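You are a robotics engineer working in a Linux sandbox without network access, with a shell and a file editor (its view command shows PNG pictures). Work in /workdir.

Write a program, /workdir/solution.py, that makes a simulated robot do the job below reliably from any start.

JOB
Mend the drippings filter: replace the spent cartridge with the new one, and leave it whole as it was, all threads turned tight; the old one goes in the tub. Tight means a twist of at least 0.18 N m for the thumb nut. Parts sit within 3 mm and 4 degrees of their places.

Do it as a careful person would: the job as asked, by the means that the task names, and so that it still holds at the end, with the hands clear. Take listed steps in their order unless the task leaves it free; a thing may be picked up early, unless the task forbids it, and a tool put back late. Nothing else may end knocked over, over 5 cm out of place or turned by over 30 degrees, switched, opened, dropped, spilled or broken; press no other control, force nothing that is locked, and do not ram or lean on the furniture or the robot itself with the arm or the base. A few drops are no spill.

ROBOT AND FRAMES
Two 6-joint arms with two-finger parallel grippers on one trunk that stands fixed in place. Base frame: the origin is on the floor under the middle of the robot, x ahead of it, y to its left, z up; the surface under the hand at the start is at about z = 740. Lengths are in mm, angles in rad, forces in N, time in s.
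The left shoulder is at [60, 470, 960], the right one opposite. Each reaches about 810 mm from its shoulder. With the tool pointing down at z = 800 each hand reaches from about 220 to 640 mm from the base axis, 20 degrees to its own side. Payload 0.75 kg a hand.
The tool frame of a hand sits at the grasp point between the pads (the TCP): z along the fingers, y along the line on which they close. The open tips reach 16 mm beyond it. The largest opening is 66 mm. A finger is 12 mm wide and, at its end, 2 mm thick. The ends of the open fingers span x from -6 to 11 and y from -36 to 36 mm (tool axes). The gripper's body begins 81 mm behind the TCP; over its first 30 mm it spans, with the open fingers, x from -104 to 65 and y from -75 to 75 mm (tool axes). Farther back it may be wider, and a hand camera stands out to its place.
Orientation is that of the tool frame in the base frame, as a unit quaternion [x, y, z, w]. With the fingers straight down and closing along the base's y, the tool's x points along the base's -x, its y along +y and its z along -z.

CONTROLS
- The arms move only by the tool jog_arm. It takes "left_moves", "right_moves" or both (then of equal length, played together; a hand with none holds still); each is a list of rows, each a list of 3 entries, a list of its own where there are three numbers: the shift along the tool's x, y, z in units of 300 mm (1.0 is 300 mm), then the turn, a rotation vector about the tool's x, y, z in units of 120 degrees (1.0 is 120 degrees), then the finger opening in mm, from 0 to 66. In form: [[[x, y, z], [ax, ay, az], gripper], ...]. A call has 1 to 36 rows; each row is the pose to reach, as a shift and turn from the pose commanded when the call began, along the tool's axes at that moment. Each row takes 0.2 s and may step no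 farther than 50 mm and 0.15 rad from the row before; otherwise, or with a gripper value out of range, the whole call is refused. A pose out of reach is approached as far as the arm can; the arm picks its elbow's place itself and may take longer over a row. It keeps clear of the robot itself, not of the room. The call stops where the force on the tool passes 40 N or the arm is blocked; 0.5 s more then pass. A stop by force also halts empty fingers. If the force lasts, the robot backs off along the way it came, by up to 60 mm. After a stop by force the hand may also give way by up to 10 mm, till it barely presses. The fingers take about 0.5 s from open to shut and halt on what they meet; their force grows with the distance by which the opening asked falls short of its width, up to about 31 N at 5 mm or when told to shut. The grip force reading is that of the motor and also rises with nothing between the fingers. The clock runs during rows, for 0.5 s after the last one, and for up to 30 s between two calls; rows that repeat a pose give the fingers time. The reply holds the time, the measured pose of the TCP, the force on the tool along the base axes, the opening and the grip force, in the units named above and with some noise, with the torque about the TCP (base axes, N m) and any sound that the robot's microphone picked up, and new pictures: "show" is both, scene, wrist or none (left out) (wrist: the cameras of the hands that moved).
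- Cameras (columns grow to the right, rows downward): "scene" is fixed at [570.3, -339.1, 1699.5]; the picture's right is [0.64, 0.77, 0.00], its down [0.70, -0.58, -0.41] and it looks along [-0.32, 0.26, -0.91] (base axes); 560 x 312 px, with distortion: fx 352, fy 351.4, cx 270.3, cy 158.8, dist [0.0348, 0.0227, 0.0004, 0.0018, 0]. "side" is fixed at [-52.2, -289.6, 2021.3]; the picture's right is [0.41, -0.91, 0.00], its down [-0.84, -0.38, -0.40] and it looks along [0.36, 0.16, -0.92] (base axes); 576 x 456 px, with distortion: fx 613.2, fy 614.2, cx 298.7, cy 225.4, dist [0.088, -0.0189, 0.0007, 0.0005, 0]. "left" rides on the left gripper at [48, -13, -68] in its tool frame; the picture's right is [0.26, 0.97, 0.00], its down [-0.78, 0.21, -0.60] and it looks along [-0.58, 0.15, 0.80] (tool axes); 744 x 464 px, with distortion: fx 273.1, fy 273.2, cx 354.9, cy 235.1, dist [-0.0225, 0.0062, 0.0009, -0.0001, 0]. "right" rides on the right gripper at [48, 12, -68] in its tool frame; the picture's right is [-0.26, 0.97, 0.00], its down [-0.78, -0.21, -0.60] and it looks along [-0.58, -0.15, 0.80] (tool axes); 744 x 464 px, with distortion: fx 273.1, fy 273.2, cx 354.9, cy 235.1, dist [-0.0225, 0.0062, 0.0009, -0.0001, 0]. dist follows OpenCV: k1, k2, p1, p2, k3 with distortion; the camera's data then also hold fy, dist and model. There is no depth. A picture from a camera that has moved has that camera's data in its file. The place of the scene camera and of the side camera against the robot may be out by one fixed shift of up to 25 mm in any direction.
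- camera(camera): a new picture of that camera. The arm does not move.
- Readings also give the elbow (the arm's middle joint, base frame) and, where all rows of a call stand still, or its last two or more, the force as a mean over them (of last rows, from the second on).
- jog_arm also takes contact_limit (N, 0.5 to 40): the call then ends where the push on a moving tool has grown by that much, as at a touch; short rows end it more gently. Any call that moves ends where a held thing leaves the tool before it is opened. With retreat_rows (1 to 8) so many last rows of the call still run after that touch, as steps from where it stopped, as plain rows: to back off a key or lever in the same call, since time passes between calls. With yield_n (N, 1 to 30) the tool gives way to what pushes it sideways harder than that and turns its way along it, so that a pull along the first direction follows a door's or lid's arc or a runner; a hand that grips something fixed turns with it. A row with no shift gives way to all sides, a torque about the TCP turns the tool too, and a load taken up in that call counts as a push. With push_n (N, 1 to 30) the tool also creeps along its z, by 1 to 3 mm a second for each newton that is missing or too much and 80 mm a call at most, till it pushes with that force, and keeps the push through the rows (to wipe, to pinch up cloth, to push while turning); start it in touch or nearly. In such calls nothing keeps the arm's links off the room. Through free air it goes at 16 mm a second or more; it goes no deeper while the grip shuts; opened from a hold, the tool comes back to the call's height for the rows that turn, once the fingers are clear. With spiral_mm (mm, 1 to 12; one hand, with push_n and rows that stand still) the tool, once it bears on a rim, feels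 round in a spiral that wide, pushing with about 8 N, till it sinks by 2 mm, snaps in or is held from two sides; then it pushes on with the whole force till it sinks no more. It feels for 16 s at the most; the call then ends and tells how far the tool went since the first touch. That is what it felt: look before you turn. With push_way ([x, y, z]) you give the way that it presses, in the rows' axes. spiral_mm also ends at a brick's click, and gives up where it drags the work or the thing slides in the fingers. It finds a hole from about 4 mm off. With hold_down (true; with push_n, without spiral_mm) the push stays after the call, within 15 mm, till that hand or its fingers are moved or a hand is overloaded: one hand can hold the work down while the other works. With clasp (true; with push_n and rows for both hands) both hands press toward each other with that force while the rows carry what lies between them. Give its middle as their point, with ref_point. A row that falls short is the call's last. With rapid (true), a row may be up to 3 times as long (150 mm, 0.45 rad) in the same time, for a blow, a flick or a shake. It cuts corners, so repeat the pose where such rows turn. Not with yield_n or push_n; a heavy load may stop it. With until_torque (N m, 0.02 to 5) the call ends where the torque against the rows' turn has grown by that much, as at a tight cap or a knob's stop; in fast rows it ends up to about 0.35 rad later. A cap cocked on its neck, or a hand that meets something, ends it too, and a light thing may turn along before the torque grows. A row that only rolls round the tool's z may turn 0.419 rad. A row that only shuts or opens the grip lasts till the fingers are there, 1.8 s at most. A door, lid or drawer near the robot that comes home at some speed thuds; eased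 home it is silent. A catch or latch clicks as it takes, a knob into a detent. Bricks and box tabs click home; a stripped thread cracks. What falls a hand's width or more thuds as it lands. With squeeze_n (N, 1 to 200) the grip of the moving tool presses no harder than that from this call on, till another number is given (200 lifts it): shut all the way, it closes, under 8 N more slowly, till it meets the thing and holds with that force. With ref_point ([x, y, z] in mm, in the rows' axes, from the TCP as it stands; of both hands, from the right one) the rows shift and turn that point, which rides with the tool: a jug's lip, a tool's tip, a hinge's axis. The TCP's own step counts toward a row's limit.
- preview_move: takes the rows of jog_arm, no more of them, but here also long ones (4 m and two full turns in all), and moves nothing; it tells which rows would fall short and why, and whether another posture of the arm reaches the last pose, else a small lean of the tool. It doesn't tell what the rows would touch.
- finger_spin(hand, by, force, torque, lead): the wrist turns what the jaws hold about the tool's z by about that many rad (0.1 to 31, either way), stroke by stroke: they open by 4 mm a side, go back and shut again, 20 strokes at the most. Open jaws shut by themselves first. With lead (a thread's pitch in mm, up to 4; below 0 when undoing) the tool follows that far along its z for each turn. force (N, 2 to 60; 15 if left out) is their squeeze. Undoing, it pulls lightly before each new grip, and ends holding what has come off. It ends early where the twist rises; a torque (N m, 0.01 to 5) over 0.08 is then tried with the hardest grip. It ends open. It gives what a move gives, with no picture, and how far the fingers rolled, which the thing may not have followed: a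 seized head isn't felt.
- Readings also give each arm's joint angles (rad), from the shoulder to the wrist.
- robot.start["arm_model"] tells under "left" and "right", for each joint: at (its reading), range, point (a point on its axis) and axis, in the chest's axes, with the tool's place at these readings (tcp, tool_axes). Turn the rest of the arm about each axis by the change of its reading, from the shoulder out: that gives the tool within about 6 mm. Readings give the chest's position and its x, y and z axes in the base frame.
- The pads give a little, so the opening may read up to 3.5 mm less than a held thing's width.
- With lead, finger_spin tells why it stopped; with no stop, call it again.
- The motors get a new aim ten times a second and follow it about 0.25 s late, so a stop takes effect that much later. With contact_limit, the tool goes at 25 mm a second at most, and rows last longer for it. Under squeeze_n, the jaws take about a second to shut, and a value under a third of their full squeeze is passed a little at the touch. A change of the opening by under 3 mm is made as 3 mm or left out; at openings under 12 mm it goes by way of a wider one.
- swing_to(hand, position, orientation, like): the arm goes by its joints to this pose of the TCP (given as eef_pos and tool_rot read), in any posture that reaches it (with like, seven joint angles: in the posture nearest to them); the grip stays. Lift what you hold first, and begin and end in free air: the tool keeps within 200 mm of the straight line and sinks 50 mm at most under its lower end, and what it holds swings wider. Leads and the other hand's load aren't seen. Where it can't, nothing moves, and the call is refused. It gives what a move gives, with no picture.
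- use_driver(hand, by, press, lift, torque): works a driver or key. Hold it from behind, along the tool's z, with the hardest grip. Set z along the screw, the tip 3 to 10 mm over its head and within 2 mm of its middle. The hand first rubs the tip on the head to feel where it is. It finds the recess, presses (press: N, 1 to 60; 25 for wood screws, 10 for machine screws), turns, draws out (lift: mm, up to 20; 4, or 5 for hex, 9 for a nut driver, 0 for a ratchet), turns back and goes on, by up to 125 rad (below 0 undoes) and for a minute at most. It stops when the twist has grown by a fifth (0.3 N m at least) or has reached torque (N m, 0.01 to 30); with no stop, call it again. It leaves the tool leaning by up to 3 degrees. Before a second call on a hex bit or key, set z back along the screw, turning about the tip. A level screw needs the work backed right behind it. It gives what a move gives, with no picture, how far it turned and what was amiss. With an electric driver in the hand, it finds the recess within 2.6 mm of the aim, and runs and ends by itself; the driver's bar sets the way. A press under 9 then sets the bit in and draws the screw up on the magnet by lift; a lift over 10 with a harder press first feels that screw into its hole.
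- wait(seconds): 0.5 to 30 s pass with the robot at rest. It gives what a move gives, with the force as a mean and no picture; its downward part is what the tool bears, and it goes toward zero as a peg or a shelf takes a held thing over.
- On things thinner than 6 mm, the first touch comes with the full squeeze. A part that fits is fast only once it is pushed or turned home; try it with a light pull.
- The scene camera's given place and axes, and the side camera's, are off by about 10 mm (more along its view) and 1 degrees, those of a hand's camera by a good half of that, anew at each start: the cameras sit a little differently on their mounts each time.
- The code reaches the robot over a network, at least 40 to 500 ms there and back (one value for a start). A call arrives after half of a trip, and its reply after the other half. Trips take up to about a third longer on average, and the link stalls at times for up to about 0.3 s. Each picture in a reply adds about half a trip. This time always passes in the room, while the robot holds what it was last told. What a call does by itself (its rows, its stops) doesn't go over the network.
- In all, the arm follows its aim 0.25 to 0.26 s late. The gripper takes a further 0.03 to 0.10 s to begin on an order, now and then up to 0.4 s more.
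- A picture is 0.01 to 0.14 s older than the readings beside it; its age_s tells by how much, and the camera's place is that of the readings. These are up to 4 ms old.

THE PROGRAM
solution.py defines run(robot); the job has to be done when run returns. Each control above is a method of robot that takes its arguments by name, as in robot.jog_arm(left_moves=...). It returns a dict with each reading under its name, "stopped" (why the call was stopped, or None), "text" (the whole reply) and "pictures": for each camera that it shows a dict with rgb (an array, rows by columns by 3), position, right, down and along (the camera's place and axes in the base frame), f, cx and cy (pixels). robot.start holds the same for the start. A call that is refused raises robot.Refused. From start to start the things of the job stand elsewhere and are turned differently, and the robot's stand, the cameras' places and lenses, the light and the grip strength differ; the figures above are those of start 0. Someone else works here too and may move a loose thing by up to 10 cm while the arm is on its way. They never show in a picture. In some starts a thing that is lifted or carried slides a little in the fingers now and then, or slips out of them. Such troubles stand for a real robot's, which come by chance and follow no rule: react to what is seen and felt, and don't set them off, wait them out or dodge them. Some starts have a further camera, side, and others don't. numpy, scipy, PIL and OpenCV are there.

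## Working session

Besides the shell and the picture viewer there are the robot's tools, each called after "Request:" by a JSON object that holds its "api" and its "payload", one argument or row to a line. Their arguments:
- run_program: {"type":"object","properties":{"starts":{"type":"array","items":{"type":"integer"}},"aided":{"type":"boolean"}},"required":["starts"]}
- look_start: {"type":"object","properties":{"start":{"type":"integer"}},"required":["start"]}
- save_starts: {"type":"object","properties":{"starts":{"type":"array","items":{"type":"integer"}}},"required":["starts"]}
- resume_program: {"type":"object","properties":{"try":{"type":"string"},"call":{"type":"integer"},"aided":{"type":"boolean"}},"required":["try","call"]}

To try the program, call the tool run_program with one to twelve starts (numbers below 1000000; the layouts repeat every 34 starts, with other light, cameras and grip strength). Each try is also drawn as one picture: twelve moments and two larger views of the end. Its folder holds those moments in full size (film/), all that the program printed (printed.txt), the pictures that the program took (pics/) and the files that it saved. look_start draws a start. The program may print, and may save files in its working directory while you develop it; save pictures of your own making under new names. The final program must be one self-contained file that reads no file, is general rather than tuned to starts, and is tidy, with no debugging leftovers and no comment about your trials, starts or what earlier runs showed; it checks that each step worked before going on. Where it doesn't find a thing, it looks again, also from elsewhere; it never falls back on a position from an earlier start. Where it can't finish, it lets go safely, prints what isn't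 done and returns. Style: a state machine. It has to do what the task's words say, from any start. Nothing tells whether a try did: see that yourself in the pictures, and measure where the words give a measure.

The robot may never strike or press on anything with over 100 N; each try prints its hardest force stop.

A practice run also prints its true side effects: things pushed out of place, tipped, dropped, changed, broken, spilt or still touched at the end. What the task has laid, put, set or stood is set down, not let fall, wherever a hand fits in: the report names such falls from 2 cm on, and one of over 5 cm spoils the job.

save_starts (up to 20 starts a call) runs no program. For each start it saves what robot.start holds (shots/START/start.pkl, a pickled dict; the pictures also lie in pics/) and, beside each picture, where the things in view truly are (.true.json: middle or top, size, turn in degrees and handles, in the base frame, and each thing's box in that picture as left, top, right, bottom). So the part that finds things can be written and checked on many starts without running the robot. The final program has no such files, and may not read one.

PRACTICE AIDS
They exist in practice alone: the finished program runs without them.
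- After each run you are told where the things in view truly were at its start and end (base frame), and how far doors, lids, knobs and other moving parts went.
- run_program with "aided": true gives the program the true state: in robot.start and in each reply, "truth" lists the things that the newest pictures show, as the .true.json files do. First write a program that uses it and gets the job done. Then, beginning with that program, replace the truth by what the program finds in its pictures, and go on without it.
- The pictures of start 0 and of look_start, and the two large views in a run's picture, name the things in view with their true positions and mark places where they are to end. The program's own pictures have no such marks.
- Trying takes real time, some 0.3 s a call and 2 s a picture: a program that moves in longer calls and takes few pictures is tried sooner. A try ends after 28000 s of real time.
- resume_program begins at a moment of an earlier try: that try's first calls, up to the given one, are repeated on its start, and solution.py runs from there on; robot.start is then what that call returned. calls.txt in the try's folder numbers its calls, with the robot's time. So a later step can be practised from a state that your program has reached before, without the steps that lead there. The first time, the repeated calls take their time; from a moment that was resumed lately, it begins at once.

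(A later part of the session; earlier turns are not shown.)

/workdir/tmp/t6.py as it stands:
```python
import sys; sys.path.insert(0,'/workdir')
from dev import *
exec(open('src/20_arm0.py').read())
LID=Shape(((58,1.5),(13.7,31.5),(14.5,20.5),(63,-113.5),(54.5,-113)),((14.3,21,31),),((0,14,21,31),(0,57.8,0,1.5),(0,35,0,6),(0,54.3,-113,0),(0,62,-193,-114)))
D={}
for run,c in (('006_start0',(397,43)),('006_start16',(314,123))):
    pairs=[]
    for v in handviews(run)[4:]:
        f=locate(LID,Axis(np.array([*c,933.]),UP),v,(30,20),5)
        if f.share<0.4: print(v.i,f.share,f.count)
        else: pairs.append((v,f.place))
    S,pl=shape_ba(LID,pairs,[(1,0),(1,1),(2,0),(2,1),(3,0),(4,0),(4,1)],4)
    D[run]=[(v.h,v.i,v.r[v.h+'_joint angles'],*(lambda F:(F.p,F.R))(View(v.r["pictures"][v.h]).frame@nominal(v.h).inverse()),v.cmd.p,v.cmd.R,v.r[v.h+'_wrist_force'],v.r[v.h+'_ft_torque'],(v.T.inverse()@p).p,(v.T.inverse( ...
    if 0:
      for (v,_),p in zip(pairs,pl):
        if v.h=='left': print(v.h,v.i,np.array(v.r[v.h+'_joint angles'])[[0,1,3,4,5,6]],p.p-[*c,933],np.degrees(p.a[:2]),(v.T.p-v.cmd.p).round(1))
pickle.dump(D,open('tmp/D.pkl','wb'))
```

View /workdir/start0/pics/000_side.png

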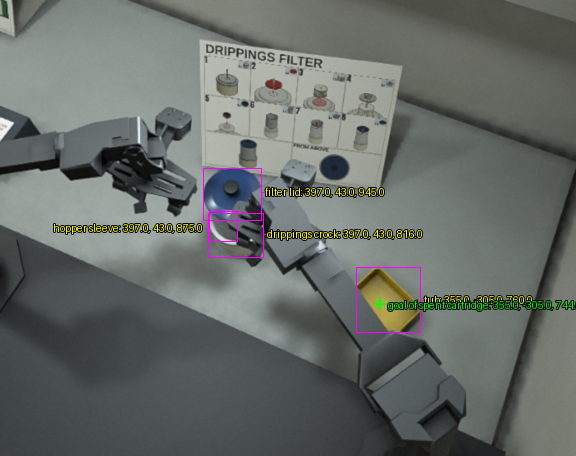

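```bash
cd /workdir && for r in 017_start0 018_start0 019_start0 020_start0 021_start1; do echo "=== $r"; awk '/def dump/{f=1;c=0} f{c++} c>3{print}' runs/$r/solution.py | cut -c1-260 | head -90; done
```

```text
=== 017_start0
        for t in s.state.get('truth', []):
            if 'centre' in t and not any(w in t['name'] for w in ('label','leaflet','box','tub','wall')): s.say('    truth', t['name'], t['centre'], t.get('size'), 'yaw', t.get('yaw'), 'tilt', t.get('tilt'), t.get('foot_top_z'), t.get('handles',''))

def calibrate(a):
    shots = []
    for o in (44, 66):
        a.grip(o); shots.append((a.picture(), a.gap))
    a.mount, q = find_mount(NOMINAL_MOUNT[a.name], shots[::-1]); a.link.say('mount', a.name, a.mount.p, q)

def run(robot):
    g = Link(robot)
    if RESUME:
        import base64
        arms, g.state['arm_model'], g.memo = pickle.loads(base64.b64decode(RESUME))
    for h in ('left', 'right'):
        a = g.arms[h] = Arm(g, h)
        if RESUME:
            a.errors, p, R, a.slack, a.opening, a.aim = arms[h]; a.mount = Frame(p, R)
    try: explore(g, g.arms['left'], g.arms['right'])
    finally: g.dump()

LID=Shape(((58,1.5),(13.7,31.5),(14.7,20.4)),((14.3,21,31),),((0,14,21,31),(0,57.8,0,1.5),(0,35,0,6)))
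WHOLE=LID+Shape(((63,-113.5),(55,-112.7)),(),((0,54.3,-113,0),(0,62,-193,-114)))
def eye_on(a, point, yaw, lean, far):
    R = pointing(yaw, lean); cam = Frame(np.zeros(3), R) @ a.mount
    return Frame(point - unit(R @ [-48, 0, 85]) * far - cam.p, R)
def azimuth(a, p): d = p - a.chain.shoulder; return math.degrees(math.atan2(d[1], d[0]))
def survey(g, a, lid):
    az = azimuth(a, lid.p)
    for dy, lean, far in ((0, 25, 210), (35, 15, 190), (-35, 15, 190), (0, 0, 150)):
        a.go(eye_on(a, lid.at(10), az + dy, lean, far)); f = locate(WHOLE, lid, a.look(), (30, 20), 4)
        lid = a.learn('filter', f.place); g.say('lid', lid.p, np.degrees(lid.a[:2]), f.share, 'errors', np.degrees(a.errors))
        lid = Axis(lid.p, UP)
    return lid
BASKET=Shape(((58.4,0),(47.7,0),(43.5,-25.5),(7,-2.8),(6.8,-25.5)),((7,-25,-3),),((47.7,58.3,-3,0),(0,7,-25.5,-2.8),(45,48,-28,-8),(0,45,-28,-25.5)))
BASE=Shape(((63,-113.5),(55,-112.7)),(),((52.5,54.3,-113,-3),(0,62,-193,-114)))
def arrive(g, a, G, w=1.0, up=25):
    a.go(G.shifted([0, 0, up])); a.settle(G.shifted([0, 0, up]), 2, tries=3)
    a.go(G, 12); g.say('settled', a.settle(G, w), *a.miss(G))
def park(g, a, P, opening, high):
    a.go(Frame(np.r_[P.p[:2], high], P.R)); a.go(P.shifted([0, 0, 20])); a.look()
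    a.go(P.shifted([0, 0, -12]), 3, contact_limit=4); a.grip(opening); a.go(Frame(P.p + [0, 0, 50], P.R)); a.look(); g.truth()
    a.go(Frame(np.r_[P.p[:2], high], P.R)); a.grip(66)
# origin: top of the crock's step
CROCK=Shape(((63,-8.2),(50.9,-8.2),(48.6,0)),(),((0,62,-88,-8.2),(0,48.5,-8,0)))
SEAL=Shape(((28.1,5.1),(28.1,0.2)),(),((0,27.6,0,5.5),))
STACK=Shape(((28.2,43.1),(28.3,40.1),(14.1,66.5),(13.8,57.8),(3.2,67.2)),((26,9,38),(14,58,66)),((0,25,6,40),(0,27.8,40,43),(0,10.8,43,52),(0,13.6,57.8,66.5)))
def roll(a, to, step=0.41, **opts):
    by = (to - a.aim[5]); s = np.sign(a.chain.links(a.aim)[2][5] @ a.chain.forward(a.aim).R[:, 2]); n = max(1, math.ceil(abs(by) / step))
    rows = [[[0, 0, 0], [0, 0, float(s * by * k / n / math.radians(120))], float(a.opening)] for k in range(1, n + 1)]
    r = a.link.call('jog_arm', **{a.name + '_moves': rows}, **opts)
    a.aim = a.aim.copy(); a.aim[5] = to if not r['stopped'] else a.q[5]
    return r
def lean_on(a, way):
    """Aim at the edge of the dead bands for a move by way, plus the move."""
    q = a.q; d = a.joints_for(a.tool.shifted(way), q) - q; lo, hi = a.dead_band(q)
    aim = q + d + np.where(d > 2e-4, hi, np.where(d < -2e-4, lo, (lo + hi) / 2)); a.send([aim, aim])
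def relax(a):
    q = a.q; a.send([q + a.dead_band(q).mean(0)])
NUT=Shape(((14.1,14.5),(13.8,5.8),(3.2,15.2)),((14,6,14),),((0,13.6,5.8,14.5),))
GIVE = np.radians([0.45, 0.53, 0.5, 1.2, 1.0, 5.0])
def sync(a):
    T = a.chain.forward(a.aim); like = np.zeros(7); like[a.chain.used] = a.aim
    a.link.call('swing_to', hand=a.name, position=T.p.tolist(), orientation=Rotation.from_matrix(T.R).as_quat().tolist(), like=like.tolist()); a.slack[:] = 0
def press(a, q, newtons):
    tool, P, A = a.chain.links(q); tau = np.cross(A, tool.p - P) @ [0, 0, -newtons / 1000]; lo, hi = a.dead_band(q)
    aim = q + GIVE * tau + np.where(tau > 0.3, hi, np.where(tau < -0.3, lo, (lo + hi) / 2)); aim[5] = a.aim[5]
    a.send([(aim + a.aim) / 2, aim])
import itertools
SCATTER = np.radians([0.08, 0.16, 0.13, 0.08, 0.08, 0.1])
def ease(a, goal, tip=(0, 0, 0), loose_z=1.5, loose_tilt=0.6, rest=True):
    q = a.q; tool = a.tool; _, points, axes = a.chain.links(q + a.errors); at = tool.p + tool.R @ tip
    weight = 1 / np.r_[0.3, 0.3, loose_z, np.radians([loose_tilt, loose_tilt, 3])]
    J = np.vstack([np.cross(axes, at - points).T, axes.T]) * weight[:, None]
    want = np.r_[goal.p + goal.R @ tip - at, turn_of(goal.R @ tool.R.T)] * weight
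    best = (np.inf, None)
    for moving in itertools.product((False, True), repeat=6):
        moving = np.array(moving); step = np.zeros(6)
        if moving.any(): step[moving] = np.linalg.lstsq(J[:, moving], want, rcond=None)[0]
        cost = np.sum((J @ step - want) ** 2) + np.sum((J * SCATTER * moving) ** 2)
        if cost < best[0]: best = (cost, step)
    step = best[1]; low, high = a.dead_band(q); way = np.sign(step)
    mid = (low + high) / 2
    aim = q + step + np.where(way > 0, high, np.where(way < 0, low, mid))
    a.send([aim]); short = (q + step - a.q)
    a.link.say('   step', np.degrees(step), 'short', np.degrees(short))
    a.slack += 0.5 * np.clip(short, -0.02, 0.02) * np.array([way < 0, way > 0])
    return step
DISC=Shape(((28.2,3.1),(28.3,0.1),(11,12),(11,3.2)),((11,3.5,11.5),),((0,27.8,0,3),(0,10.8,3,12)))
CART=Shape(((26,34),(26,0.3),(26,31),(3.8,34)),((26,3,31),),((0,25.5,0,34),))
=== 018_start0
        for t in s.state.get('truth', []):
            if 'centre' in t and not any(w in t['name'] for w in ('label','leaflet','box','tub','wall')): s.say('    truth', t['name'], t['centre'], t.get('size'), 'yaw', t.get('yaw'), 'tilt', t.get('tilt'), t.get('foot_top_z'), t.get('handles',''))

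def calibrate(a):
    shots = []
    for o in (44, 66):
        a.grip(o); shots.append((a.picture(), a.gap))
    a.mount, q = find_mount(NOMINAL_MOUNT[a.name], shots[::-1]); a.link.say('mount', a.name, a.mount.p, q)

def run(robot):
    g = Link(robot)
    if RESUME:
        import base64
        arms, g.state['arm_model'], g.memo = pickle.loads(base64.b64decode(RESUME))
    for h in ('left', 'right'):
        a = g.arms[h] = Arm(g, h)
        if RESUME:
            a.errors, p, R, a.slack, a.opening, a.aim = arms[h]; a.mount = Frame(p, R)
    try: explore(g, g.arms['left'], g.arms['right'])
    finally: g.dump()

LID=Shape(((58,1.5),(13.7,31.5),(14.7,20.4)),((14.3,21,31),),((0,14,21,31),(0,57.8,0,1.5),(0,35,0,6)))
WHOLE=LID+Shape(((63,-113.5),(55,-112.7)),(),((0,54.3,-113,0),(0,62,-193,-114)))
def eye_on(a, point, yaw, lean, far):
    R = pointing(yaw, lean); cam = Frame(np.zeros(3), R) @ a.mount
    return Frame(point - unit(R @ [-48, 0, 85]) * far - cam.p, R)
def azimuth(a, p): d = p - a.chain.shoulder; return math.degrees(math.atan2(d[1], d[0]))
def survey(g, a, lid):
    az = azimuth(a, lid.p)
    for dy, lean, far in ((0, 25, 210), (35, 15, 190), (-35, 15, 190), (0, 0, 150)):
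        a.go(eye_on(a, lid.at(10), az + dy, lean, far)); f = locate(WHOLE, lid, a.look(), (30, 20), 4)
        lid = a.learn('filter', f.place); g.say('lid', lid.p, np.degrees(lid.a[:2]), f.share, 'errors', np.degrees(a.errors))
        lid = Axis(lid.p, UP)
    return lid
BASKET=Shape(((58.4,0),(47.7,0),(43.5,-25.5),(7,-2.8),(6.8,-25.5)),((7,-25,-3),),((47.7,58.3,-3,0),(0,7,-25.5,-2.8),(45,48,-28,-8),(0,45,-28,-25.5)))
BASE=Shape(((63,-113.5),(55,-112.7)),(),((52.5,54.3,-113,-3),(0,62,-193,-114)))
def arrive(g, a, G, w=1.0, up=25):
    a.go(G.shifted([0, 0, up])); a.settle(G.shifted([0, 0, up]), 2, tries=3)
    a.go(G, 12); g.say('settled', a.settle(G, w), *a.miss(G))
def park(g, a, P, opening, high):
    a.go(Frame(np.r_[P.p[:2], high], P.R)); a.go(P.shifted([0, 0, 20])); a.look()
    a.go(P.shifted([0, 0, -12]), 3, contact_limit=4); a.grip(opening); a.go(Frame(P.p + [0, 0, 50], P.R)); a.look(); g.truth()
    a.go(Frame(np.r_[P.p[:2], high], P.R)); a.grip(66)
# origin: top of the crock's step
CROCK=Shape(((63,-8.2),(50.9,-8.2),(48.6,0)),(),((0,62,-88,-8.2),(0,48.5,-8,0)))
SEAL=Shape(((28.1,5.1),(28.1,0.2)),(),((0,27.6,0,5.5),))
STACK=Shape(((28.2,43.1),(28.3,40.1),(14.1,66.5),(13.8,57.8),(3.2,67.2)),((26,9,38),(14,58,66)),((0,25,6,40),(0,27.8,40,43),(0,10.8,43,52),(0,13.6,57.8,66.5)))
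def roll(a, to, step=0.41, **opts):
    by = (to - a.aim[5]); s = np.sign(a.chain.links(a.aim)[2][5] @ a.chain.forward(a.aim).R[:, 2]); n = max(1, math.ceil(abs(by) / step))
    rows = [[[0, 0, 0], [0, 0, float(s * by * k / n / math.radians(120))], float(a.opening)] for k in range(1, n + 1)]
    r = a.link.call('jog_arm', **{a.name + '_moves': rows}, **opts)
    a.aim = a.aim.copy(); a.aim[5] = to if not r['stopped'] else a.q[5]
    return r
def lean_on(a, way):
    """Aim at the edge of the dead bands for a move by way, plus the move."""
    q = a.q; d = a.joints_for(a.tool.shifted(way), q) - q; lo, hi = a.dead_band(q)
    aim = q + d + np.where(d > 2e-4, hi, np.where(d < -2e-4, lo, (lo + hi) / 2)); a.send([aim, aim])
def relax(a):
    q = a.q; a.send([q + a.dead_band(q).mean(0)])
NUT=Shape(((14.1,14.5),(13.8,5.8),(3.2,15.2)),((14,6,14),),((0,13.6,5.8,14.5),))
GIVE = np.radians([0.45, 0.53, 0.5, 1.2, 1.0, 5.0])
def sync(a):
    T = a.chain.forward(a.aim); like = np.zeros(7); like[a.chain.used] = a.aim
    a.link.call('swing_to', hand=a.name, position=T.p.tolist(), orientation=Rotation.from_matrix(T.R).as_quat().tolist(), like=like.tolist()); a.slack[:] = 0
def press(a, q, newtons):
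    tool, P, A = a.chain.links(q); tau = np.cross(A, tool.p - P) @ [0, 0, -newtons / 1000]; lo, hi = a.dead_band(q)
    aim = q + GIVE * tau + np.where(tau > 0.3, hi, np.where(tau < -0.3, lo, (lo + hi) / 2)); aim[5] = a.aim[5]
    a.send([(aim + a.aim) / 2, aim])
import itertools
SCATTER = np.radians([0.08, 0.16, 0.13, 0.08, 0.08, 0.1])
def ease(a, goal, tip=(0, 0, 0), loose_z=1.5, loose_tilt=0.6, rest=True):
    q = a.q; tool = a.tool; _, points, axes = a.chain.links(q + a.errors); at = tool.p + tool.R @ tip
    weight = 1 / np.r_[0.3, 0.3, loose_z, np.radians([loose_tilt, loose_tilt, 3])]
    J = np.vstack([np.cross(axes, at - points).T, axes.T]) * weight[:, None]
    want = np.r_[goal.p + goal.R @ tip - at, turn_of(goal.R @ tool.R.T)] * weight
    best = (np.inf, None)
    for moving in itertools.product((False, True), repeat=6):
        moving = np.array(moving); step = np.zeros(6)
        if moving.any(): step[moving] = np.linalg.lstsq(J[:, moving], want, rcond=None)[0]
        cost = np.sum((J @ step - want) ** 2) + np.sum((J * SCATTER * moving) ** 2)
        if cost < best[0]: best = (cost, step)
    step = best[1]; low, high = a.dead_band(q); way = np.sign(step)
    mid = (low + high) / 2
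    aim = q + step + np.where(way > 0, high, np.where(way < 0, low, mid))
    a.send([aim]); short = (q + step - a.q)
    a.link.say('   step', np.degrees(step), 'short', np.degrees(short))
    a.slack += 0.5 * np.clip(short, -0.02, 0.02) * np.array([way < 0, way > 0])
    return step
DISC=Shape(((28.2,3.1),(28.3,0.1),(11,12),(11,3.2)),((11,3.5,11.5),),((0,27.8,0,3),(0,10.8,3,12)))
CART=Shape(((26,34),(26,0.3),(26,31),(3.8,34)),((26,3,31),),((0,25.5,0,34),))
=== 019_start0
        for t in s.state.get('truth', []):
            if 'centre' in t and not any(w in t['name'] for w in ('label','leaflet','box','tub','wall')): s.say('    truth', t['name'], t['centre'], t.get('size'), 'yaw', t.get('yaw'), 'tilt', t.get('tilt'), t.get('foot_top_z'), t.get('handles',''))

def calibrate(a):
    shots = []
    for o in (44, 66):
        a.grip(o); shots.append((a.picture(), a.gap))
    a.mount, q = find_mount(NOMINAL_MOUNT[a.name], shots[::-1]); a.link.say('mount', a.name, a.mount.p, q)

def run(robot):
    g = Link(robot)
    if RESUME:
        import base64
        arms, g.state['arm_model'], g.memo = pickle.loads(base64.b64decode(RESUME))
    for h in ('left', 'right'):
        a = g.arms[h] = Arm(g, h)
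        if RESUME:
            a.errors, p, R, a.slack, a.opening, a.aim = arms[h]; a.mount = Frame(p, R)
    try: explore(g, g.arms['left'], g.arms['right'])
    finally: g.dump()

LID=Shape(((58,1.5),(13.7,31.5),(14.7,20.4)),((14.3,21,31),),((0,14,21,31),(0,57.8,0,1.5),(0,35,0,6)))
WHOLE=LID+Shape(((63,-113.5),(55,-112.7)),(),((0,54.3,-113,0),(0,62,-193,-114)))
def eye_on(a, point, yaw, lean, far):
    R = pointing(yaw, lean); cam = Frame(np.zeros(3), R) @ a.mount
    return Frame(point - unit(R @ [-48, 0, 85]) * far - cam.p, R)
def azimuth(a, p): d = p - a.chain.shoulder; return math.degrees(math.atan2(d[1], d[0]))
def survey(g, a, lid):
    az = azimuth(a, lid.p)
    for dy, lean, far in ((0, 25, 210), (35, 15, 190), (-35, 15, 190), (0, 0, 150)):
        a.go(eye_on(a, lid.at(10), az + dy, lean, far)); f = locate(WHOLE, lid, a.look(), (30, 20), 4)
        lid = a.learn('filter', f.place); g.say('lid', lid.p, np.degrees(lid.a[:2]), f.share, 'errors', np.degrees(a.errors))
        lid = Axis(lid.p, UP)
    return lid
BASKET=Shape(((58.4,0),(47.7,0),(43.5,-25.5),(7,-2.8),(6.8,-25.5)),((7,-25,-3),),((47.7,58.3,-3,0),(0,7,-25.5,-2.8),(45,48,-28,-8),(0,45,-28,-25.5)))
BASE=Shape(((63,-113.5),(55,-112.7)),(),((52.5,54.3,-113,-3),(0,62,-193,-114)))
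def arrive(g, a, G, w=1.0, up=25):
    a.go(G.shifted([0, 0, up])); a.settle(G.shifted([0, 0, up]), 2, tries=3)
    a.go(G, 12); g.say('settled', a.settle(G, w), *a.miss(G))
def park(g, a, P, opening, high):
    a.go(Frame(np.r_[P.p[:2], high], P.R)); a.go(P.shifted([0, 0, 20])); a.look()
    a.go(P.shifted([0, 0, -12]), 3, contact_limit=4); a.grip(opening); a.go(Frame(P.p + [0, 0, 50], P.R)); a.look(); g.truth()
    a.go(Frame(np.r_[P.p[:2], high], P.R)); a.grip(66)
# origin: top of the crock's step
CROCK=Shape(((63,-8.2),(50.9,-8.2),(48.6,0)),(),((0,62,-88,-8.2),(0,48.5,-8,0)))
SEAL=Shape(((28.1,5.1),(28.1,0.2)),(),((0,27.6,0,5.5),))
STACK=Shape(((28.2,43.1),(28.3,40.1),(14.1,66.5),(13.8,57.8),(3.2,67.2)),((26,9,38),(14,58,66)),((0,25,6,40),(0,27.8,40,43),(0,10.8,43,52),(0,13.6,57.8,66.5)))
def roll(a, to, step=0.41, **opts):
    by = (to - a.aim[5]); s = np.sign(a.chain.links(a.aim)[2][5] @ a.chain.forward(a.aim).R[:, 2]); n = max(1, math.ceil(abs(by) / step))
    rows = [[[0, 0, 0], [0, 0, float(s * by * k / n / math.radians(120))], float(a.opening)] for k in range(1, n + 1)]
    r = a.link.call('jog_arm', **{a.name + '_moves': rows}, **opts)
    a.aim = a.aim.copy(); a.aim[5] = to if not r['stopped'] else a.q[5]
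    return r
def lean_on(a, way):
    """Aim at the edge of the dead bands for a move by way, plus the move."""
    q = a.q; d = a.joints_for(a.tool.shifted(way), q) - q; lo, hi = a.dead_band(q)
    aim = q + d + np.where(d > 2e-4, hi, np.where(d < -2e-4, lo, (lo + hi) / 2)); a.send([aim, aim])
def relax(a):
    q = a.q; a.send([q + a.dead_band(q).mean(0)])
NUT=Shape(((14.1,14.5),(13.8,5.8),(3.2,15.2)),((14,6,14),),((0,13.6,5.8,14.5),))
GIVE = np.radians([0.3, 0.19, 0.25, 1.2, 1.0, 5.0])
def sync(a):
    T = a.chain.forward(a.aim); like = np.zeros(7); like[a.chain.used] = a.aim
    a.link.call('swing_to', hand=a.name, position=T.p.tolist(), orientation=Rotation.from_matrix(T.R).as_quat().tolist(), like=like.tolist()); a.slack[:] = 0
def press(a, q, newtons):
    tool, P, A = a.chain.links(q); tau = np.cross(A, tool.p - P) @ [0, 0, -newtons / 1000]; lo, hi = a.dead_band(q)
    aim = q + GIVE * tau + np.where(tau > 0.3, hi, np.where(tau < -0.3, lo, (lo + hi) / 2)); aim[5] = a.aim[5]
    a.send([(aim + a.aim) / 2, aim])
import itertools
SCATTER = np.radians([0.08, 0.16, 0.13, 0.08, 0.08, 0.1])
def ease(a, goal, tip=(0, 0, 0), loose_z=1.5, loose_tilt=0.6, rest=True):
    q = a.q; tool = a.tool; _, points, axes = a.chain.links(q + a.errors); at = tool.p + tool.R @ tip
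    weight = 1 / np.r_[0.3, 0.3, loose_z, np.radians([loose_tilt, loose_tilt, 3])]
    J = np.vstack([np.cross(axes, at - points).T, axes.T]) * weight[:, None]
    want = np.r_[goal.p + goal.R @ tip - at, turn_of(goal.R @ tool.R.T)] * weight
    best = (np.inf, None)
    for moving in itertools.product((False, True), repeat=6):
        moving = np.array(moving); step = np.zeros(6)
        if moving.any(): step[moving] = np.linalg.lstsq(J[:, moving], want, rcond=None)[0]
        cost = np.sum((J @ step - want) ** 2) + np.sum((J * SCATTER * moving) ** 2)
        if cost < best[0]: best = (cost, step)
    step = best[1]; low, high = a.dead_band(q); way = np.sign(step)
    mid = (low + high) / 2
    aim = q + step + np.where(way > 0, high, np.where(way < 0, low, mid))
    a.send([aim]); short = (q + step - a.q)
    a.link.say('   step', np.degrees(step), 'short', np.degrees(short))
    a.slack += 0.5 * np.clip(short, -0.02, 0.02) * np.array([way < 0, way > 0])
    return step
DISC=Shape(((28.2,3.1),(28.3,0.1),(11,12),(11,3.2)),((11,3.5,11.5),),((0,27.8,0,3),(0,10.8,3,12)))
CART=Shape(((26,34),(26,0.3),(26,31),(3.8,34)),((26,3,31),),((0,25.5,0,34),))
=== 020_start0
        for t in s.state.get('truth', []):
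            if 'centre' in t and not any(w in t['name'] for w in ('label','leaflet','box','tub','wall')): s.say('    truth', t['name'], t['centre'], t.get('size'), 'yaw', t.get('yaw'), 'tilt', t.get('tilt'), t.get('foot_top_z'), t.get('handles',''))

def calibrate(a):
    shots = []
    for o in (44, 66):
        a.grip(o); shots.append((a.picture(), a.gap))
    a.mount, q = find_mount(NOMINAL_MOUNT[a.name], shots[::-1]); a.link.say('mount', a.name, a.mount.p, q)

def run(robot):
    g = Link(robot)
    if RESUME:
        import base64
        arms, g.state['arm_model'], g.memo = pickle.loads(base64.b64decode(RESUME))
    for h in ('left', 'right'):
        a = g.arms[h] = Arm(g, h)
        if RESUME:
            a.errors, p, R, a.slack, a.opening, a.aim = arms[h]; a.mount = Frame(p, R)
    try: explore(g, g.arms['left'], g.arms['right'])
    finally: g.dump()

LID=Shape(((58,1.5),(13.7,31.5),(14.7,20.4)),((14.3,21,31),),((0,14,21,31),(0,57.8,0,1.5),(0,35,0,6)))
WHOLE=LID+Shape(((63,-113.5),(55,-112.7)),(),((0,54.3,-113,0),(0,62,-193,-114)))
def eye_on(a, point, yaw, lean, far):
    R = pointing(yaw, lean); cam = Frame(np.zeros(3), R) @ a.mount
    return Frame(point - unit(R @ [-48, 0, 85]) * far - cam.p, R)
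def azimuth(a, p): d = p - a.chain.shoulder; return math.degrees(math.atan2(d[1], d[0]))
def survey(g, a, lid):
    az = azimuth(a, lid.p)
    for dy, lean, far in ((0, 25, 210), (35, 15, 190), (-35, 15, 190), (0, 0, 150)):
        a.go(eye_on(a, lid.at(10), az + dy, lean, far)); f = locate(WHOLE, lid, a.look(), (30, 20), 4)
        lid = a.learn('filter', f.place); g.say('lid', lid.p, np.degrees(lid.a[:2]), f.share, 'errors', np.degrees(a.errors))
        lid = Axis(lid.p, UP)
    return lid
BASKET=Shape(((58.4,0),(47.7,0),(43.5,-25.5),(7,-2.8),(6.8,-25.5)),((7,-25,-3),),((47.7,58.3,-3,0),(0,7,-25.5,-2.8),(45,48,-28,-8),(0,45,-28,-25.5)))
BASE=Shape(((63,-113.5),(55,-112.7)),(),((52.5,54.3,-113,-3),(0,62,-193,-114)))
def arrive(g, a, G, w=1.0, up=25):
    a.go(G.shifted([0, 0, up])); a.settle(G.shifted([0, 0, up]), 2, tries=3)
    a.go(G, 12); g.say('settled', a.settle(G, w), *a.miss(G))
def park(g, a, P, opening, high):
    a.go(Frame(np.r_[P.p[:2], high], P.R)); a.go(P.shifted([0, 0, 20])); a.look()
    a.go(P.shifted([0, 0, -12]), 3, contact_limit=4); a.grip(opening); a.go(Frame(P.p + [0, 0, 50], P.R)); a.look(); g.truth()
    a.go(Frame(np.r_[P.p[:2], high], P.R)); a.grip(66)
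# origin: top of the crock's step
CROCK=Shape(((63,-8.2),(50.9,-8.2),(48.6,0)),(),((0,62,-88,-8.2),(0,48.5,-8,0)))
SEAL=Shape(((28.1,5.1),(28.1,0.2)),(),((0,27.6,0,5.5),))
STACK=Shape(((28.2,43.1),(28.3,40.1),(14.1,66.5),(13.8,57.8),(3.2,67.2)),((26,9,38),(14,58,66)),((0,25,6,40),(0,27.8,40,43),(0,10.8,43,52),(0,13.6,57.8,66.5)))
def roll(a, to, step=0.41, **opts):
    by = (to - a.aim[5]); s = np.sign(a.chain.links(a.aim)[2][5] @ a.chain.forward(a.aim).R[:, 2]); n = max(1, math.ceil(abs(by) / step))
    rows = [[[0, 0, 0], [0, 0, float(s * by * k / n / math.radians(120))], float(a.opening)] for k in range(1, n + 1)]
    r = a.link.call('jog_arm', **{a.name + '_moves': rows}, **opts)
    a.aim = a.aim.copy(); a.aim[5] = to if not r['stopped'] else a.q[5]
    return r
def lean_on(a, way):
    """Aim at the edge of the dead bands for a move by way, plus the move."""
    q = a.q; d = a.joints_for(a.tool.shifted(way), q) - q; lo, hi = a.dead_band(q)
    aim = q + d + np.where(d > 2e-4, hi, np.where(d < -2e-4, lo, (lo + hi) / 2)); a.send([aim, aim])
def relax(a):
    q = a.q; a.send([q + a.dead_band(q).mean(0)])
NUT=Shape(((14.1,14.5),(13.8,5.8),(3.2,15.2)),((14,6,14),),((0,13.6,5.8,14.5),))
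GIVE = np.radians([0.3, 0.19, 0.25, 1.2, 1.0, 5.0])
def sync(a):
    T = a.chain.forward(a.aim); like = np.zeros(7); like[a.chain.used] = a.aim
    a.link.call('swing_to', hand=a.name, position=T.p.tolist(), orientation=Rotation.from_matrix(T.R).as_quat().tolist(), like=like.tolist()); a.slack[:] = 0
def press(a, q, newtons):
    tool, P, A = a.chain.links(q); tau = np.cross(A, tool.p - P) @ [0, 0, -newtons / 1000]; lo, hi = a.dead_band(q)
    aim = q + GIVE * tau + np.where(tau > 0.3, hi, np.where(tau < -0.3, lo, (lo + hi) / 2)); aim[5] = a.aim[5]
    a.send([(aim + a.aim) / 2, aim])
import itertools
SCATTER = np.radians([0.08, 0.16, 0.13, 0.08, 0.08, 0.1])
def ease(a, goal, tip=(0, 0, 0), loose_z=1.5, loose_tilt=0.6, rest=True):
    q = a.q; tool = a.tool; _, points, axes = a.chain.links(q + a.errors); at = tool.p + tool.R @ tip
    weight = 1 / np.r_[0.3, 0.3, loose_z, np.radians([loose_tilt, loose_tilt, 3])]
    J = np.vstack([np.cross(axes, at - points).T, axes.T]) * weight[:, None]
    want = np.r_[goal.p + goal.R @ tip - at, turn_of(goal.R @ tool.R.T)] * weight
    best = (np.inf, None)
    for moving in itertools.product((False, True), repeat=6):
        moving = np.array(moving); step = np.zeros(6)
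        if moving.any(): step[moving] = np.linalg.lstsq(J[:, moving], want, rcond=None)[0]
        cost = np.sum((J @ step - want) ** 2) + np.sum((J * SCATTER * moving) ** 2)
        if cost < best[0]: best = (cost, step)
    step = best[1]; low, high = a.dead_band(q); way = np.sign(step)
    mid = (low + high) / 2
    aim = q + step + np.where(way > 0, high, np.where(way < 0, low, mid))
    a.send([aim]); short = (q + step - a.q)
    a.link.say('   step', np.degrees(step), 'short', np.degrees(short))
    a.slack += 0.5 * np.clip(short, -0.02, 0.02) * np.array([way < 0, way > 0])
    return step
DISC=Shape(((28.2,3.1),(28.3,0.1),(11,12),(11,3.2)),((11,3.5,11.5),),((0,27.8,0,3),(0,10.8,3,12)))
CART=Shape(((26,34),(26,0.3),(26,31),(3.8,34)),((26,3,31),),((0,25.5,0,34),))
=== 021_start1
LID=Shape(((58,1.5),(13.7,31.5),(14.7,20.4)),((14.3,21,31),),((0,14,21,31),(0,57.8,0,1.5),(0,35,0,6)))
WHOLE=LID+Shape(((63,-113.5),(55,-112.7)),(),((0,54.3,-113,0),(0,62,-193,-114)))
def blue_spots(view, z):
    rgb = cv2.GaussianBlur(view.rgb.astype(np.float32), (0, 0), 1.5) + 6
    blue = np.log(rgb[..., 2] / rgb[..., 0]); blue -= np.median(blue[rgb.sum(2) > np.median(rgb.sum(2))])
    count, labels, stats, middles = cv2.connectedComponentsWithStats(((blue > 0.45) & (view.hidden == 0)).astype(np.uint8))
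    return [view.on_level(middles[k], z)[0] for k in np.argsort(-stats[:, 4]) if k and stats[k, 4] > 150][:3]
def run(robot):
    g = Spy(robot); J = types.SimpleNamespace(link=Link(g)); J.arms = [Arm(J.link, h) for h in ('left', 'right')]; g.job = J
    try:
        rest = {a: Frame(np.array([240, a.side * 380, 1090.]), pointing(-a.side * 15)) for a in J.arms}
        for a in J.arms: a.go(rest[a])
        fits = []
        for a in J.arms:
            a.go(Frame(np.array([270, a.side * 290, 1090.]), pointing(-a.side * 25)))
            shots = []
            for o in (44, 66):
                a.grip(o); shots.append((a.picture(), a.gap))
            a.mount, q = find_mount(NOMINAL_MOUNT[a.name], shots[::-1]); g.say('mount', a.mount.p, q)
            v = a.view_of(shots[1][0])
            for p in blue_spots(v, 940):
                f = locate(WHOLE, Axis(p - 7 * UP, UP), v, (35, 25), 5); fits.append(f); g.say('cand', p, f.place.p, f.share, f.count)
            g.truth('lid')
            a.go(rest[a])
        lid = Axis(max(fits, key=lambda f: f.share * min(1, f.count / 100)).place.p, UP)
        for a in J.arms:
            here = lid
            for dy, lean, far in ((0, 28, 240), (40, 15, 200), (0, 0, 160), (-40, 15, 200)):
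                while a.chain.stretch(G := a.facing(here.at(10), a.azimuth(here.p) + dy, lean, far)) > 585:
                    far += 10; lean = min(lean + 2, 25)
                    if far > 420: break
                if far > 420: continue
                a.go(G); f = locate(WHOLE, here, a.look(), (40, 25), 5); g.say('lid', far, f.place.p, np.degrees(f.place.a[:2]), f.share, f.count)
                if f.share > 0.4: here = Axis(f.place.p, UP)
            a.go(rest[a])
    finally: g.dump()
```

```bash
cd /workdir && for r in 019_start0 020_start0; do echo "=== $r"; awk '/^CART=/{f=1} f{print}' runs/$r/solution.py | cut -c1-240 | head -75; done; grep -n "RESUME *=" runs/019_start0/solution.py | cut -c1-80
```

```text
=== 019_start0
CART=Shape(((26,34),(26,0.3),(26,31),(3.8,34)),((26,3,31),),((0,25.5,0,34),))
def tr(g, name):
    return next((np.array(t['centre']) for t in g.state.get('truth', []) if t['name'] == name), None)
def trial(g, a, shape, base, c, held, offsets, name, depth=10, spiral=False):
    az = azimuth(a, c.p); R = pointing(az)
    for off in offsets:
        d = turn(UP * math.radians(az)) @ np.r_[off, 0]
        def goal(h): return Frame(c.at(64 + h) + d - R @ held.p, R)
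        a.go(goal(20), 10); a.go(goal(3), 8)
        for k in range(2):
            for i in range(3):
                if np.linalg.norm(a.miss(goal(3), held.p)[0][:2]) > 0.45: ease(a, goal(3), held.p)
            v = a.look(); T = a.tool; n = refine(shape, T @ held, [v], T @ held, 2, 1.5); held = T.inverse() @ n.place
            f = refine(base, c, [v], c, 3, 1, [(shape, n.place)]); c = Axis(f.place.at(30) - 30 * UP, UP)
        seen = turn(-UP * math.radians(az)) @ (n.place.p - c.at(64)); z0 = a.tool.p[2]; t0 = tr(g, 'drippings crock')
        if spiral:
            r = a.send([a.aim] * 2, push_n=6, spiral_mm=5); g.say('RES', r['text'][-300:].replace('\n', ' | '))
        else: a.go(goal(3 - depth), 2)
        v = a.look(); T = a.tool; n2 = refine(shape, T @ held, [v], T @ held, 2, 1.5)
        g.say('RES', off, 'seen', seen, 'shares', n.share, f.share, 'sank', z0 - a.tool.p[2], 'now', turn(-UP * math.radians(az)) @ (n2.place.p - c.at(64)), 'F', a.force, 'crock', t0, tr(g, 'drippings crock'), tr(g, name), 'held', held.p)
        a.go(a.tool.shifted([0, 0, 20]), 5)
    return c, held
def take(g, a, shape, place, h, opening, lean=0, x=0, az=None, extra=None):
    az = azimuth(a, place.p) if az is None else az; R = pointing(az, lean); a.grip(opening)
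    for up in (60, 25):
        a.go(Frame(place.at(h + up) - x * R[:, 0], R)); f = locate(shape + extra if extra else shape, place, a.look(), (14, 6), 1.5); place = Axis(f.place.p, UP); g.say('RES take', place.p, f.share)
    G = Frame(place.at(h) - x * R[:, 0], R); a.go(G, 10)
    for i in range(2): ease(a, G)
    a.look(); a.grip(0); a.look(); g.say('RES gap', a.gap)
    return place, a.tool.inverse() @ place
def explore(g, L, R):
    c = Axis(np.array([388.3, 42.4, 824.6]), UP); az = azimuth(L, c.p)
    def tq(): return L.reading('ft_torque')[2]
    rise = 6.2
    for k in range(9):
        G = Frame(c.at(52 + rise + 13), pointing(az)); q = L.joints_for(G, L.q); q[5] = 0
        roll(L, 2.6); G = Frame(G.p, G.R @ turn([0, 0, -2.6]))
        for i in range(2): ease(L, G)
        L.grip(0); z0 = L.tool.p[2]; q0 = L.q
        press(L, q0, 6); F = L.force
        r = roll(L, -2.6, step=0.41 if rise > 1.5 else 0.2, until_torque=0.1); v = L.look()
        f = locate(CROCK + SEAL, c, v, (6, 6), 2); n = locate(NUT, L.tool @ Axis(np.array([0, 0, 14.]), -UP), v, (3, 6), 1.5)
        rise = (n.place.p - f.place.p) @ f.place.a - 52; c = Axis(n.place.p - (52 + rise) * UP, UP)
        T = {t['name']: t for t in g.state['truth']}
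        g.say('RES', k, 'F', F, L.force, 'Tz', r['left_ft_torque'][2], tq(), 'roll', L.q[5], 'rise', rise, r['stopped'] or '', T['thumb nut']['centre'], T['thumb nut']['yaw'], T['drippings crock']['yaw'], T['drippings crock']['centre'])
        if r['stopped']: break
        press(L, q0, 0); L.grip(38)
    for k in range(25):
        if L.aim[5] < -2.8: break
        r = roll(L, L.aim[5] - 0.04); r = L.send([L.aim] * 3, show='wrist')
        T = {t['name']: t for t in g.state['truth']}
        g.say('RES', 'F', L.force, 'Tz', tq(), 'roll', L.aim[5], L.q[5], r['stopped'] or '', T['thumb nut']['yaw'], T['drippings crock']['yaw'], T['clamp disc']['yaw'], 'crack' in r['text'])

RESUME='gASVzgoAAAAAAAB9lCiMBGxlZnSUKIwWbnVtcHkuX2NvcmUubXVsdGlhcnJheZSMDF9yZWNvbnN0cnVjdJSTlIwFbnVtcHmUjAduZGFycmF5lJOUSwCFlEMBYpSHlFKUKEsBSwaFlGgFjAVkdHlwZZSTlIwCZjiUiYiHlFKUKEsDjAE8lE5OTkr/////Sv////9LAHSUYolDMKZlsBAtK/o+hsi5RWPNej+MjJdk
=== 020_start0
CART=Shape(((26,34),(26,0.3),(26,31),(3.8,34)),((26,3,31),),((0,25.5,0,34),))
def tr(g, name):
    return next((np.array(t['centre']) for t in g.state.get('truth', []) if t['name'] == name), None)
def trial(g, a, shape, base, c, held, offsets, name, depth=10, spiral=False):
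    az = azimuth(a, c.p); R = pointing(az)
    for off in offsets:
        d = turn(UP * math.radians(az)) @ np.r_[off, 0]
        def goal(h): return Frame(c.at(64 + h) + d - R @ held.p, R)
        a.go(goal(20), 10); a.go(goal(3), 8)
        for k in range(2):
            for i in range(3):
                if np.linalg.norm(a.miss(goal(3), held.p)[0][:2]) > 0.45: ease(a, goal(3), held.p)
            v = a.look(); T = a.tool; n = refine(shape, T @ held, [v], T @ held, 2, 1.5); held = T.inverse() @ n.place
            f = refine(base, c, [v], c, 3, 1, [(shape, n.place)]); c = Axis(f.place.at(30) - 30 * UP, UP)
        seen = turn(-UP * math.radians(az)) @ (n.place.p - c.at(64)); z0 = a.tool.p[2]; t0 = tr(g, 'drippings crock')
        if spiral:
            r = a.send([a.aim] * 2, push_n=6, spiral_mm=5); g.say('RES', r['text'][-300:].replace('\n', ' | '))
        else: a.go(goal(3 - depth), 2)
        v = a.look(); T = a.tool; n2 = refine(shape, T @ held, [v], T @ held, 2, 1.5)
        g.say('RES', off, 'seen', seen, 'shares', n.share, f.share, 'sank', z0 - a.tool.p[2], 'now', turn(-UP * math.radians(az)) @ (n2.place.p - c.at(64)), 'F', a.force, 'crock', t0, tr(g, 'drippings crock'), tr(g, name), 'held', held.p)
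        a.go(a.tool.shifted([0, 0, 20]), 5)
    return c, held
def take(g, a, shape, place, h, opening, lean=0, x=0, az=None, extra=None):
    az = azimuth(a, place.p) if az is None else az; R = pointing(az, lean); a.grip(opening)
    for up in (60, 25):
        a.go(Frame(place.at(h + up) - x * R[:, 0], R)); f = locate(shape + extra if extra else shape, place, a.look(), (14, 6), 1.5); place = Axis(f.place.p, UP); g.say('RES take', place.p, f.share)
    G = Frame(place.at(h) - x * R[:, 0], R); a.go(G, 10)
    for i in range(2): ease(a, G)
    a.look(); a.grip(0); a.look(); g.say('RES gap', a.gap)
    return place, a.tool.inverse() @ place
def explore(g, L, R):
    rng = np.random.default_rng(int(abs(L.tool.p[0] * 10)))
    for a in (L, R):
        a.go(Frame(np.array([280, a.side * 300, 1090.]), pointing(-a.side * 30)))
    for a in (L, R):
        for k in range(12):
            while True:
                p = rng.uniform([280, 100, 900], [500, 380, 1080]) * [1, a.side, 1]
                G = Frame(p, pointing(azimuth(a, p) + rng.choice([0, 0, -40, 40]), rng.choice([0, 0, 15, 25])))
                S = a.chain.stretch(G)
                if S < 592 and (k % 2 or S > 560) and (p[2] > 1020 or (abs(p[1]) > 260 and p[0] < 420)): break
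            a.slack[:] = 0; T = a.tool; a.go(Frame(np.r_[T.p[:2], max(T.p[2], 1020)], T.R))
            a.slack[:] = 0; a.go(Frame(np.r_[p[:2], max(p[2] + 15, 1020)], G.R))
            a.slack[:] = 0; a.go(G, 12)
            for i in range(4):
                a.slack[:] = 0; a.go(G.shifted(rng.uniform(-8, 8, 3)), 6)
        a.go(Frame(np.array([280, a.side * 300, 1090.]), pointing(-a.side * 30)))
    a.grip(66)

RESUME=None
761:RESUME='gASVzgoAAAAAAAB9lCiMBGxlZnSUKIwWbnVtcHkuX2NvcmUubXVsdGlhcnJheZSMDF9y
```

```bash
cd /workdir && df -h . | tail -1; du -sh runs; ls runs/022_start0/pics | head -30 | tr '\n' ' '; head -12 runs/022_start0/calls.txt | cut -c1-160; cat runs/022_start0/printed.txt | cut -c1-300 | head; sed -n 1,14p runs/022_start0/log.txt | cut -c1-200; cat t6.py | tail -20 | cut -c1-220
```

```text
/dev/vda        252G  2.7G   79G   4% /
1.1G	runs
000_left.json 000_left.png 000_right.json 000_right.png 000_scene.json 000_scene.png 000_side.json 000_side.png 006_left.json 006_left.png 009_left.json 009_left.png 011_left.json 011_left.png 014_left.json 014_left.png 016_left.json 016_left.png 019_left.json 019_left.png 024_right.json 024_right.png 027_right.json 027_right.png 029_right.json 029_right.png 032_right.json 032_right.png 034_right.json 034_right.png 1 3.7 s jog_arm
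2 7.3 s jog_arm
3 9.1 s jog_arm
4 10.4 s jog_arm
5 11.3 s jog_arm
6 13.2 s jog_arm
7 14.1 s jog_arm
8 16.5 s jog_arm
9 17.4 s jog_arm
10 20.9 s jog_arm
11 21.8 s jog_arm
12 24.7 s jog_arm
1 l 15 t 3.7 [ 242.5  378.4 1086.7] [-0.3  0.3] F [ 8 -5  5] Tz 0.01 gap 65.9  
2 r 14 t 7.3 [ 240.9 -377.7 1088.1] [-0.4 -0.4] F [7 4 5] Tz 0.04 gap 65.9  
3 l 5 t 9.1 [ 269.6  291.2 1091.9] [-0.   0.1] F [-6  6 -5] Tz 0.01 gap 65.9  
4 l 2 squeeze_n=200 t 10.4 [ 269.9  290.3 1092.6] [0.1 0.1] F [-4  5 -4] Tz 0.0 gap 44.1  
5 l 1 show=wrist t 11.3 [ 270.   290.2 1092.7] [0.1 0. ] F [-3  5 -2] Tz 0.03 gap 44.1  
6 l 2 squeeze_n=200 t 13.2 [ 270.1  290.2 1092.8] [0.1 0. ] F [1 0 2] Tz -0.01 gap 65.9  
7 l 1 show=wrist t 14.1 [ 270.1  290.2 1092.8] [0.1 0. ] F [ 1 -1  2] Tz -0.01 gap 65.9  
mount [ 42.47 -10.56 -61.91] 0.99
8 l 6 t 16.5 [ 286.5  201.7 1111. ] [ 17.1 -17.2] F [ 7 -8  6] Tz 0.0 gap 65.9  
9 l 1 show=wrist t 17.4 [ 286.5  201.6 1111. ] [ 17.1 -17.2] F [ 8 -9  6] Tz 0.03 gap 65.9  
lid0 0.85 186 [396.16  37.94 941.05]
10 l 11 t 20.9 [ 318.6   73.9 1043.9] [14.  -4.2] F [-6 13 -6] Tz -0.05 gap 65.9  
11 l 1 show=wrist t 21.8 [ 318.7   73.8 1043.9] [14.  -4.2] F [-6 12 -5] Tz -0.05 gap 65.9  
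lid 200 0.87 271 [393.39  35.43 936.8 ]
    V=views2(f'022_start{s}'); log,model=pickle.load(open(f'runs/022_start{s}/log2.pkl','rb'))
    sights=[(v.arm,v.q,Axis(*r[2])) for v,r in zip(V,S[s]) if r[2] is not None]
    def misses(x):
        out=[x[:12]/math.radians(1.3),[(x[14]-933)/3]]
        for a,q,seen in sights:
            e=x[:6] if a.side>0 else x[6:12]; pl=a.true_tool(q,e+(bend-1)*a.bend(q))@seen
            out.append(np.r_[(pl.p-x[12:])/(0.6+np.linalg.norm(seen.p)/200),pl.a[:2]/math.radians(0.3)])
        return np.concatenate(out)
    a,q,seen=sights[0]
    r=least_squares(misses,np.r_[np.zeros(12),(a.true_tool(q,0)@seen).p],loss='soft_l1',x_scale=[0.01]*12+[1]*3); x=r.x
    W=[]
    for v in V:
        a=v.arm; a.mount=Frame(*log[-1][3][v.h][1:3]); a.errors=x[:6] if a.side>0 else x[6:12]; w=a.view_of(v.pic); w.h=v.h; W.append(w)
    if verbose:
        m=misses(x)[13:].reshape(-1,5)
        print(s,'lid err',x[12:]-np.r_[truth(s)['filter lid']['centre'][:2],933],'L',np.degrees(x[:6]).round(1),'R',np.degrees(x[6:12]).round(1),'rms',np.sqrt((m**2).mean(0)),'cost %.1f'%r.cost)
    return x[12:],W,r.cost
if __name__=='__main__':
    for s in S: survey(s,True)
    for b in (0,0.5,1,2,3): print(b,sum(survey(s,bend=b)[2] for s in S))
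```

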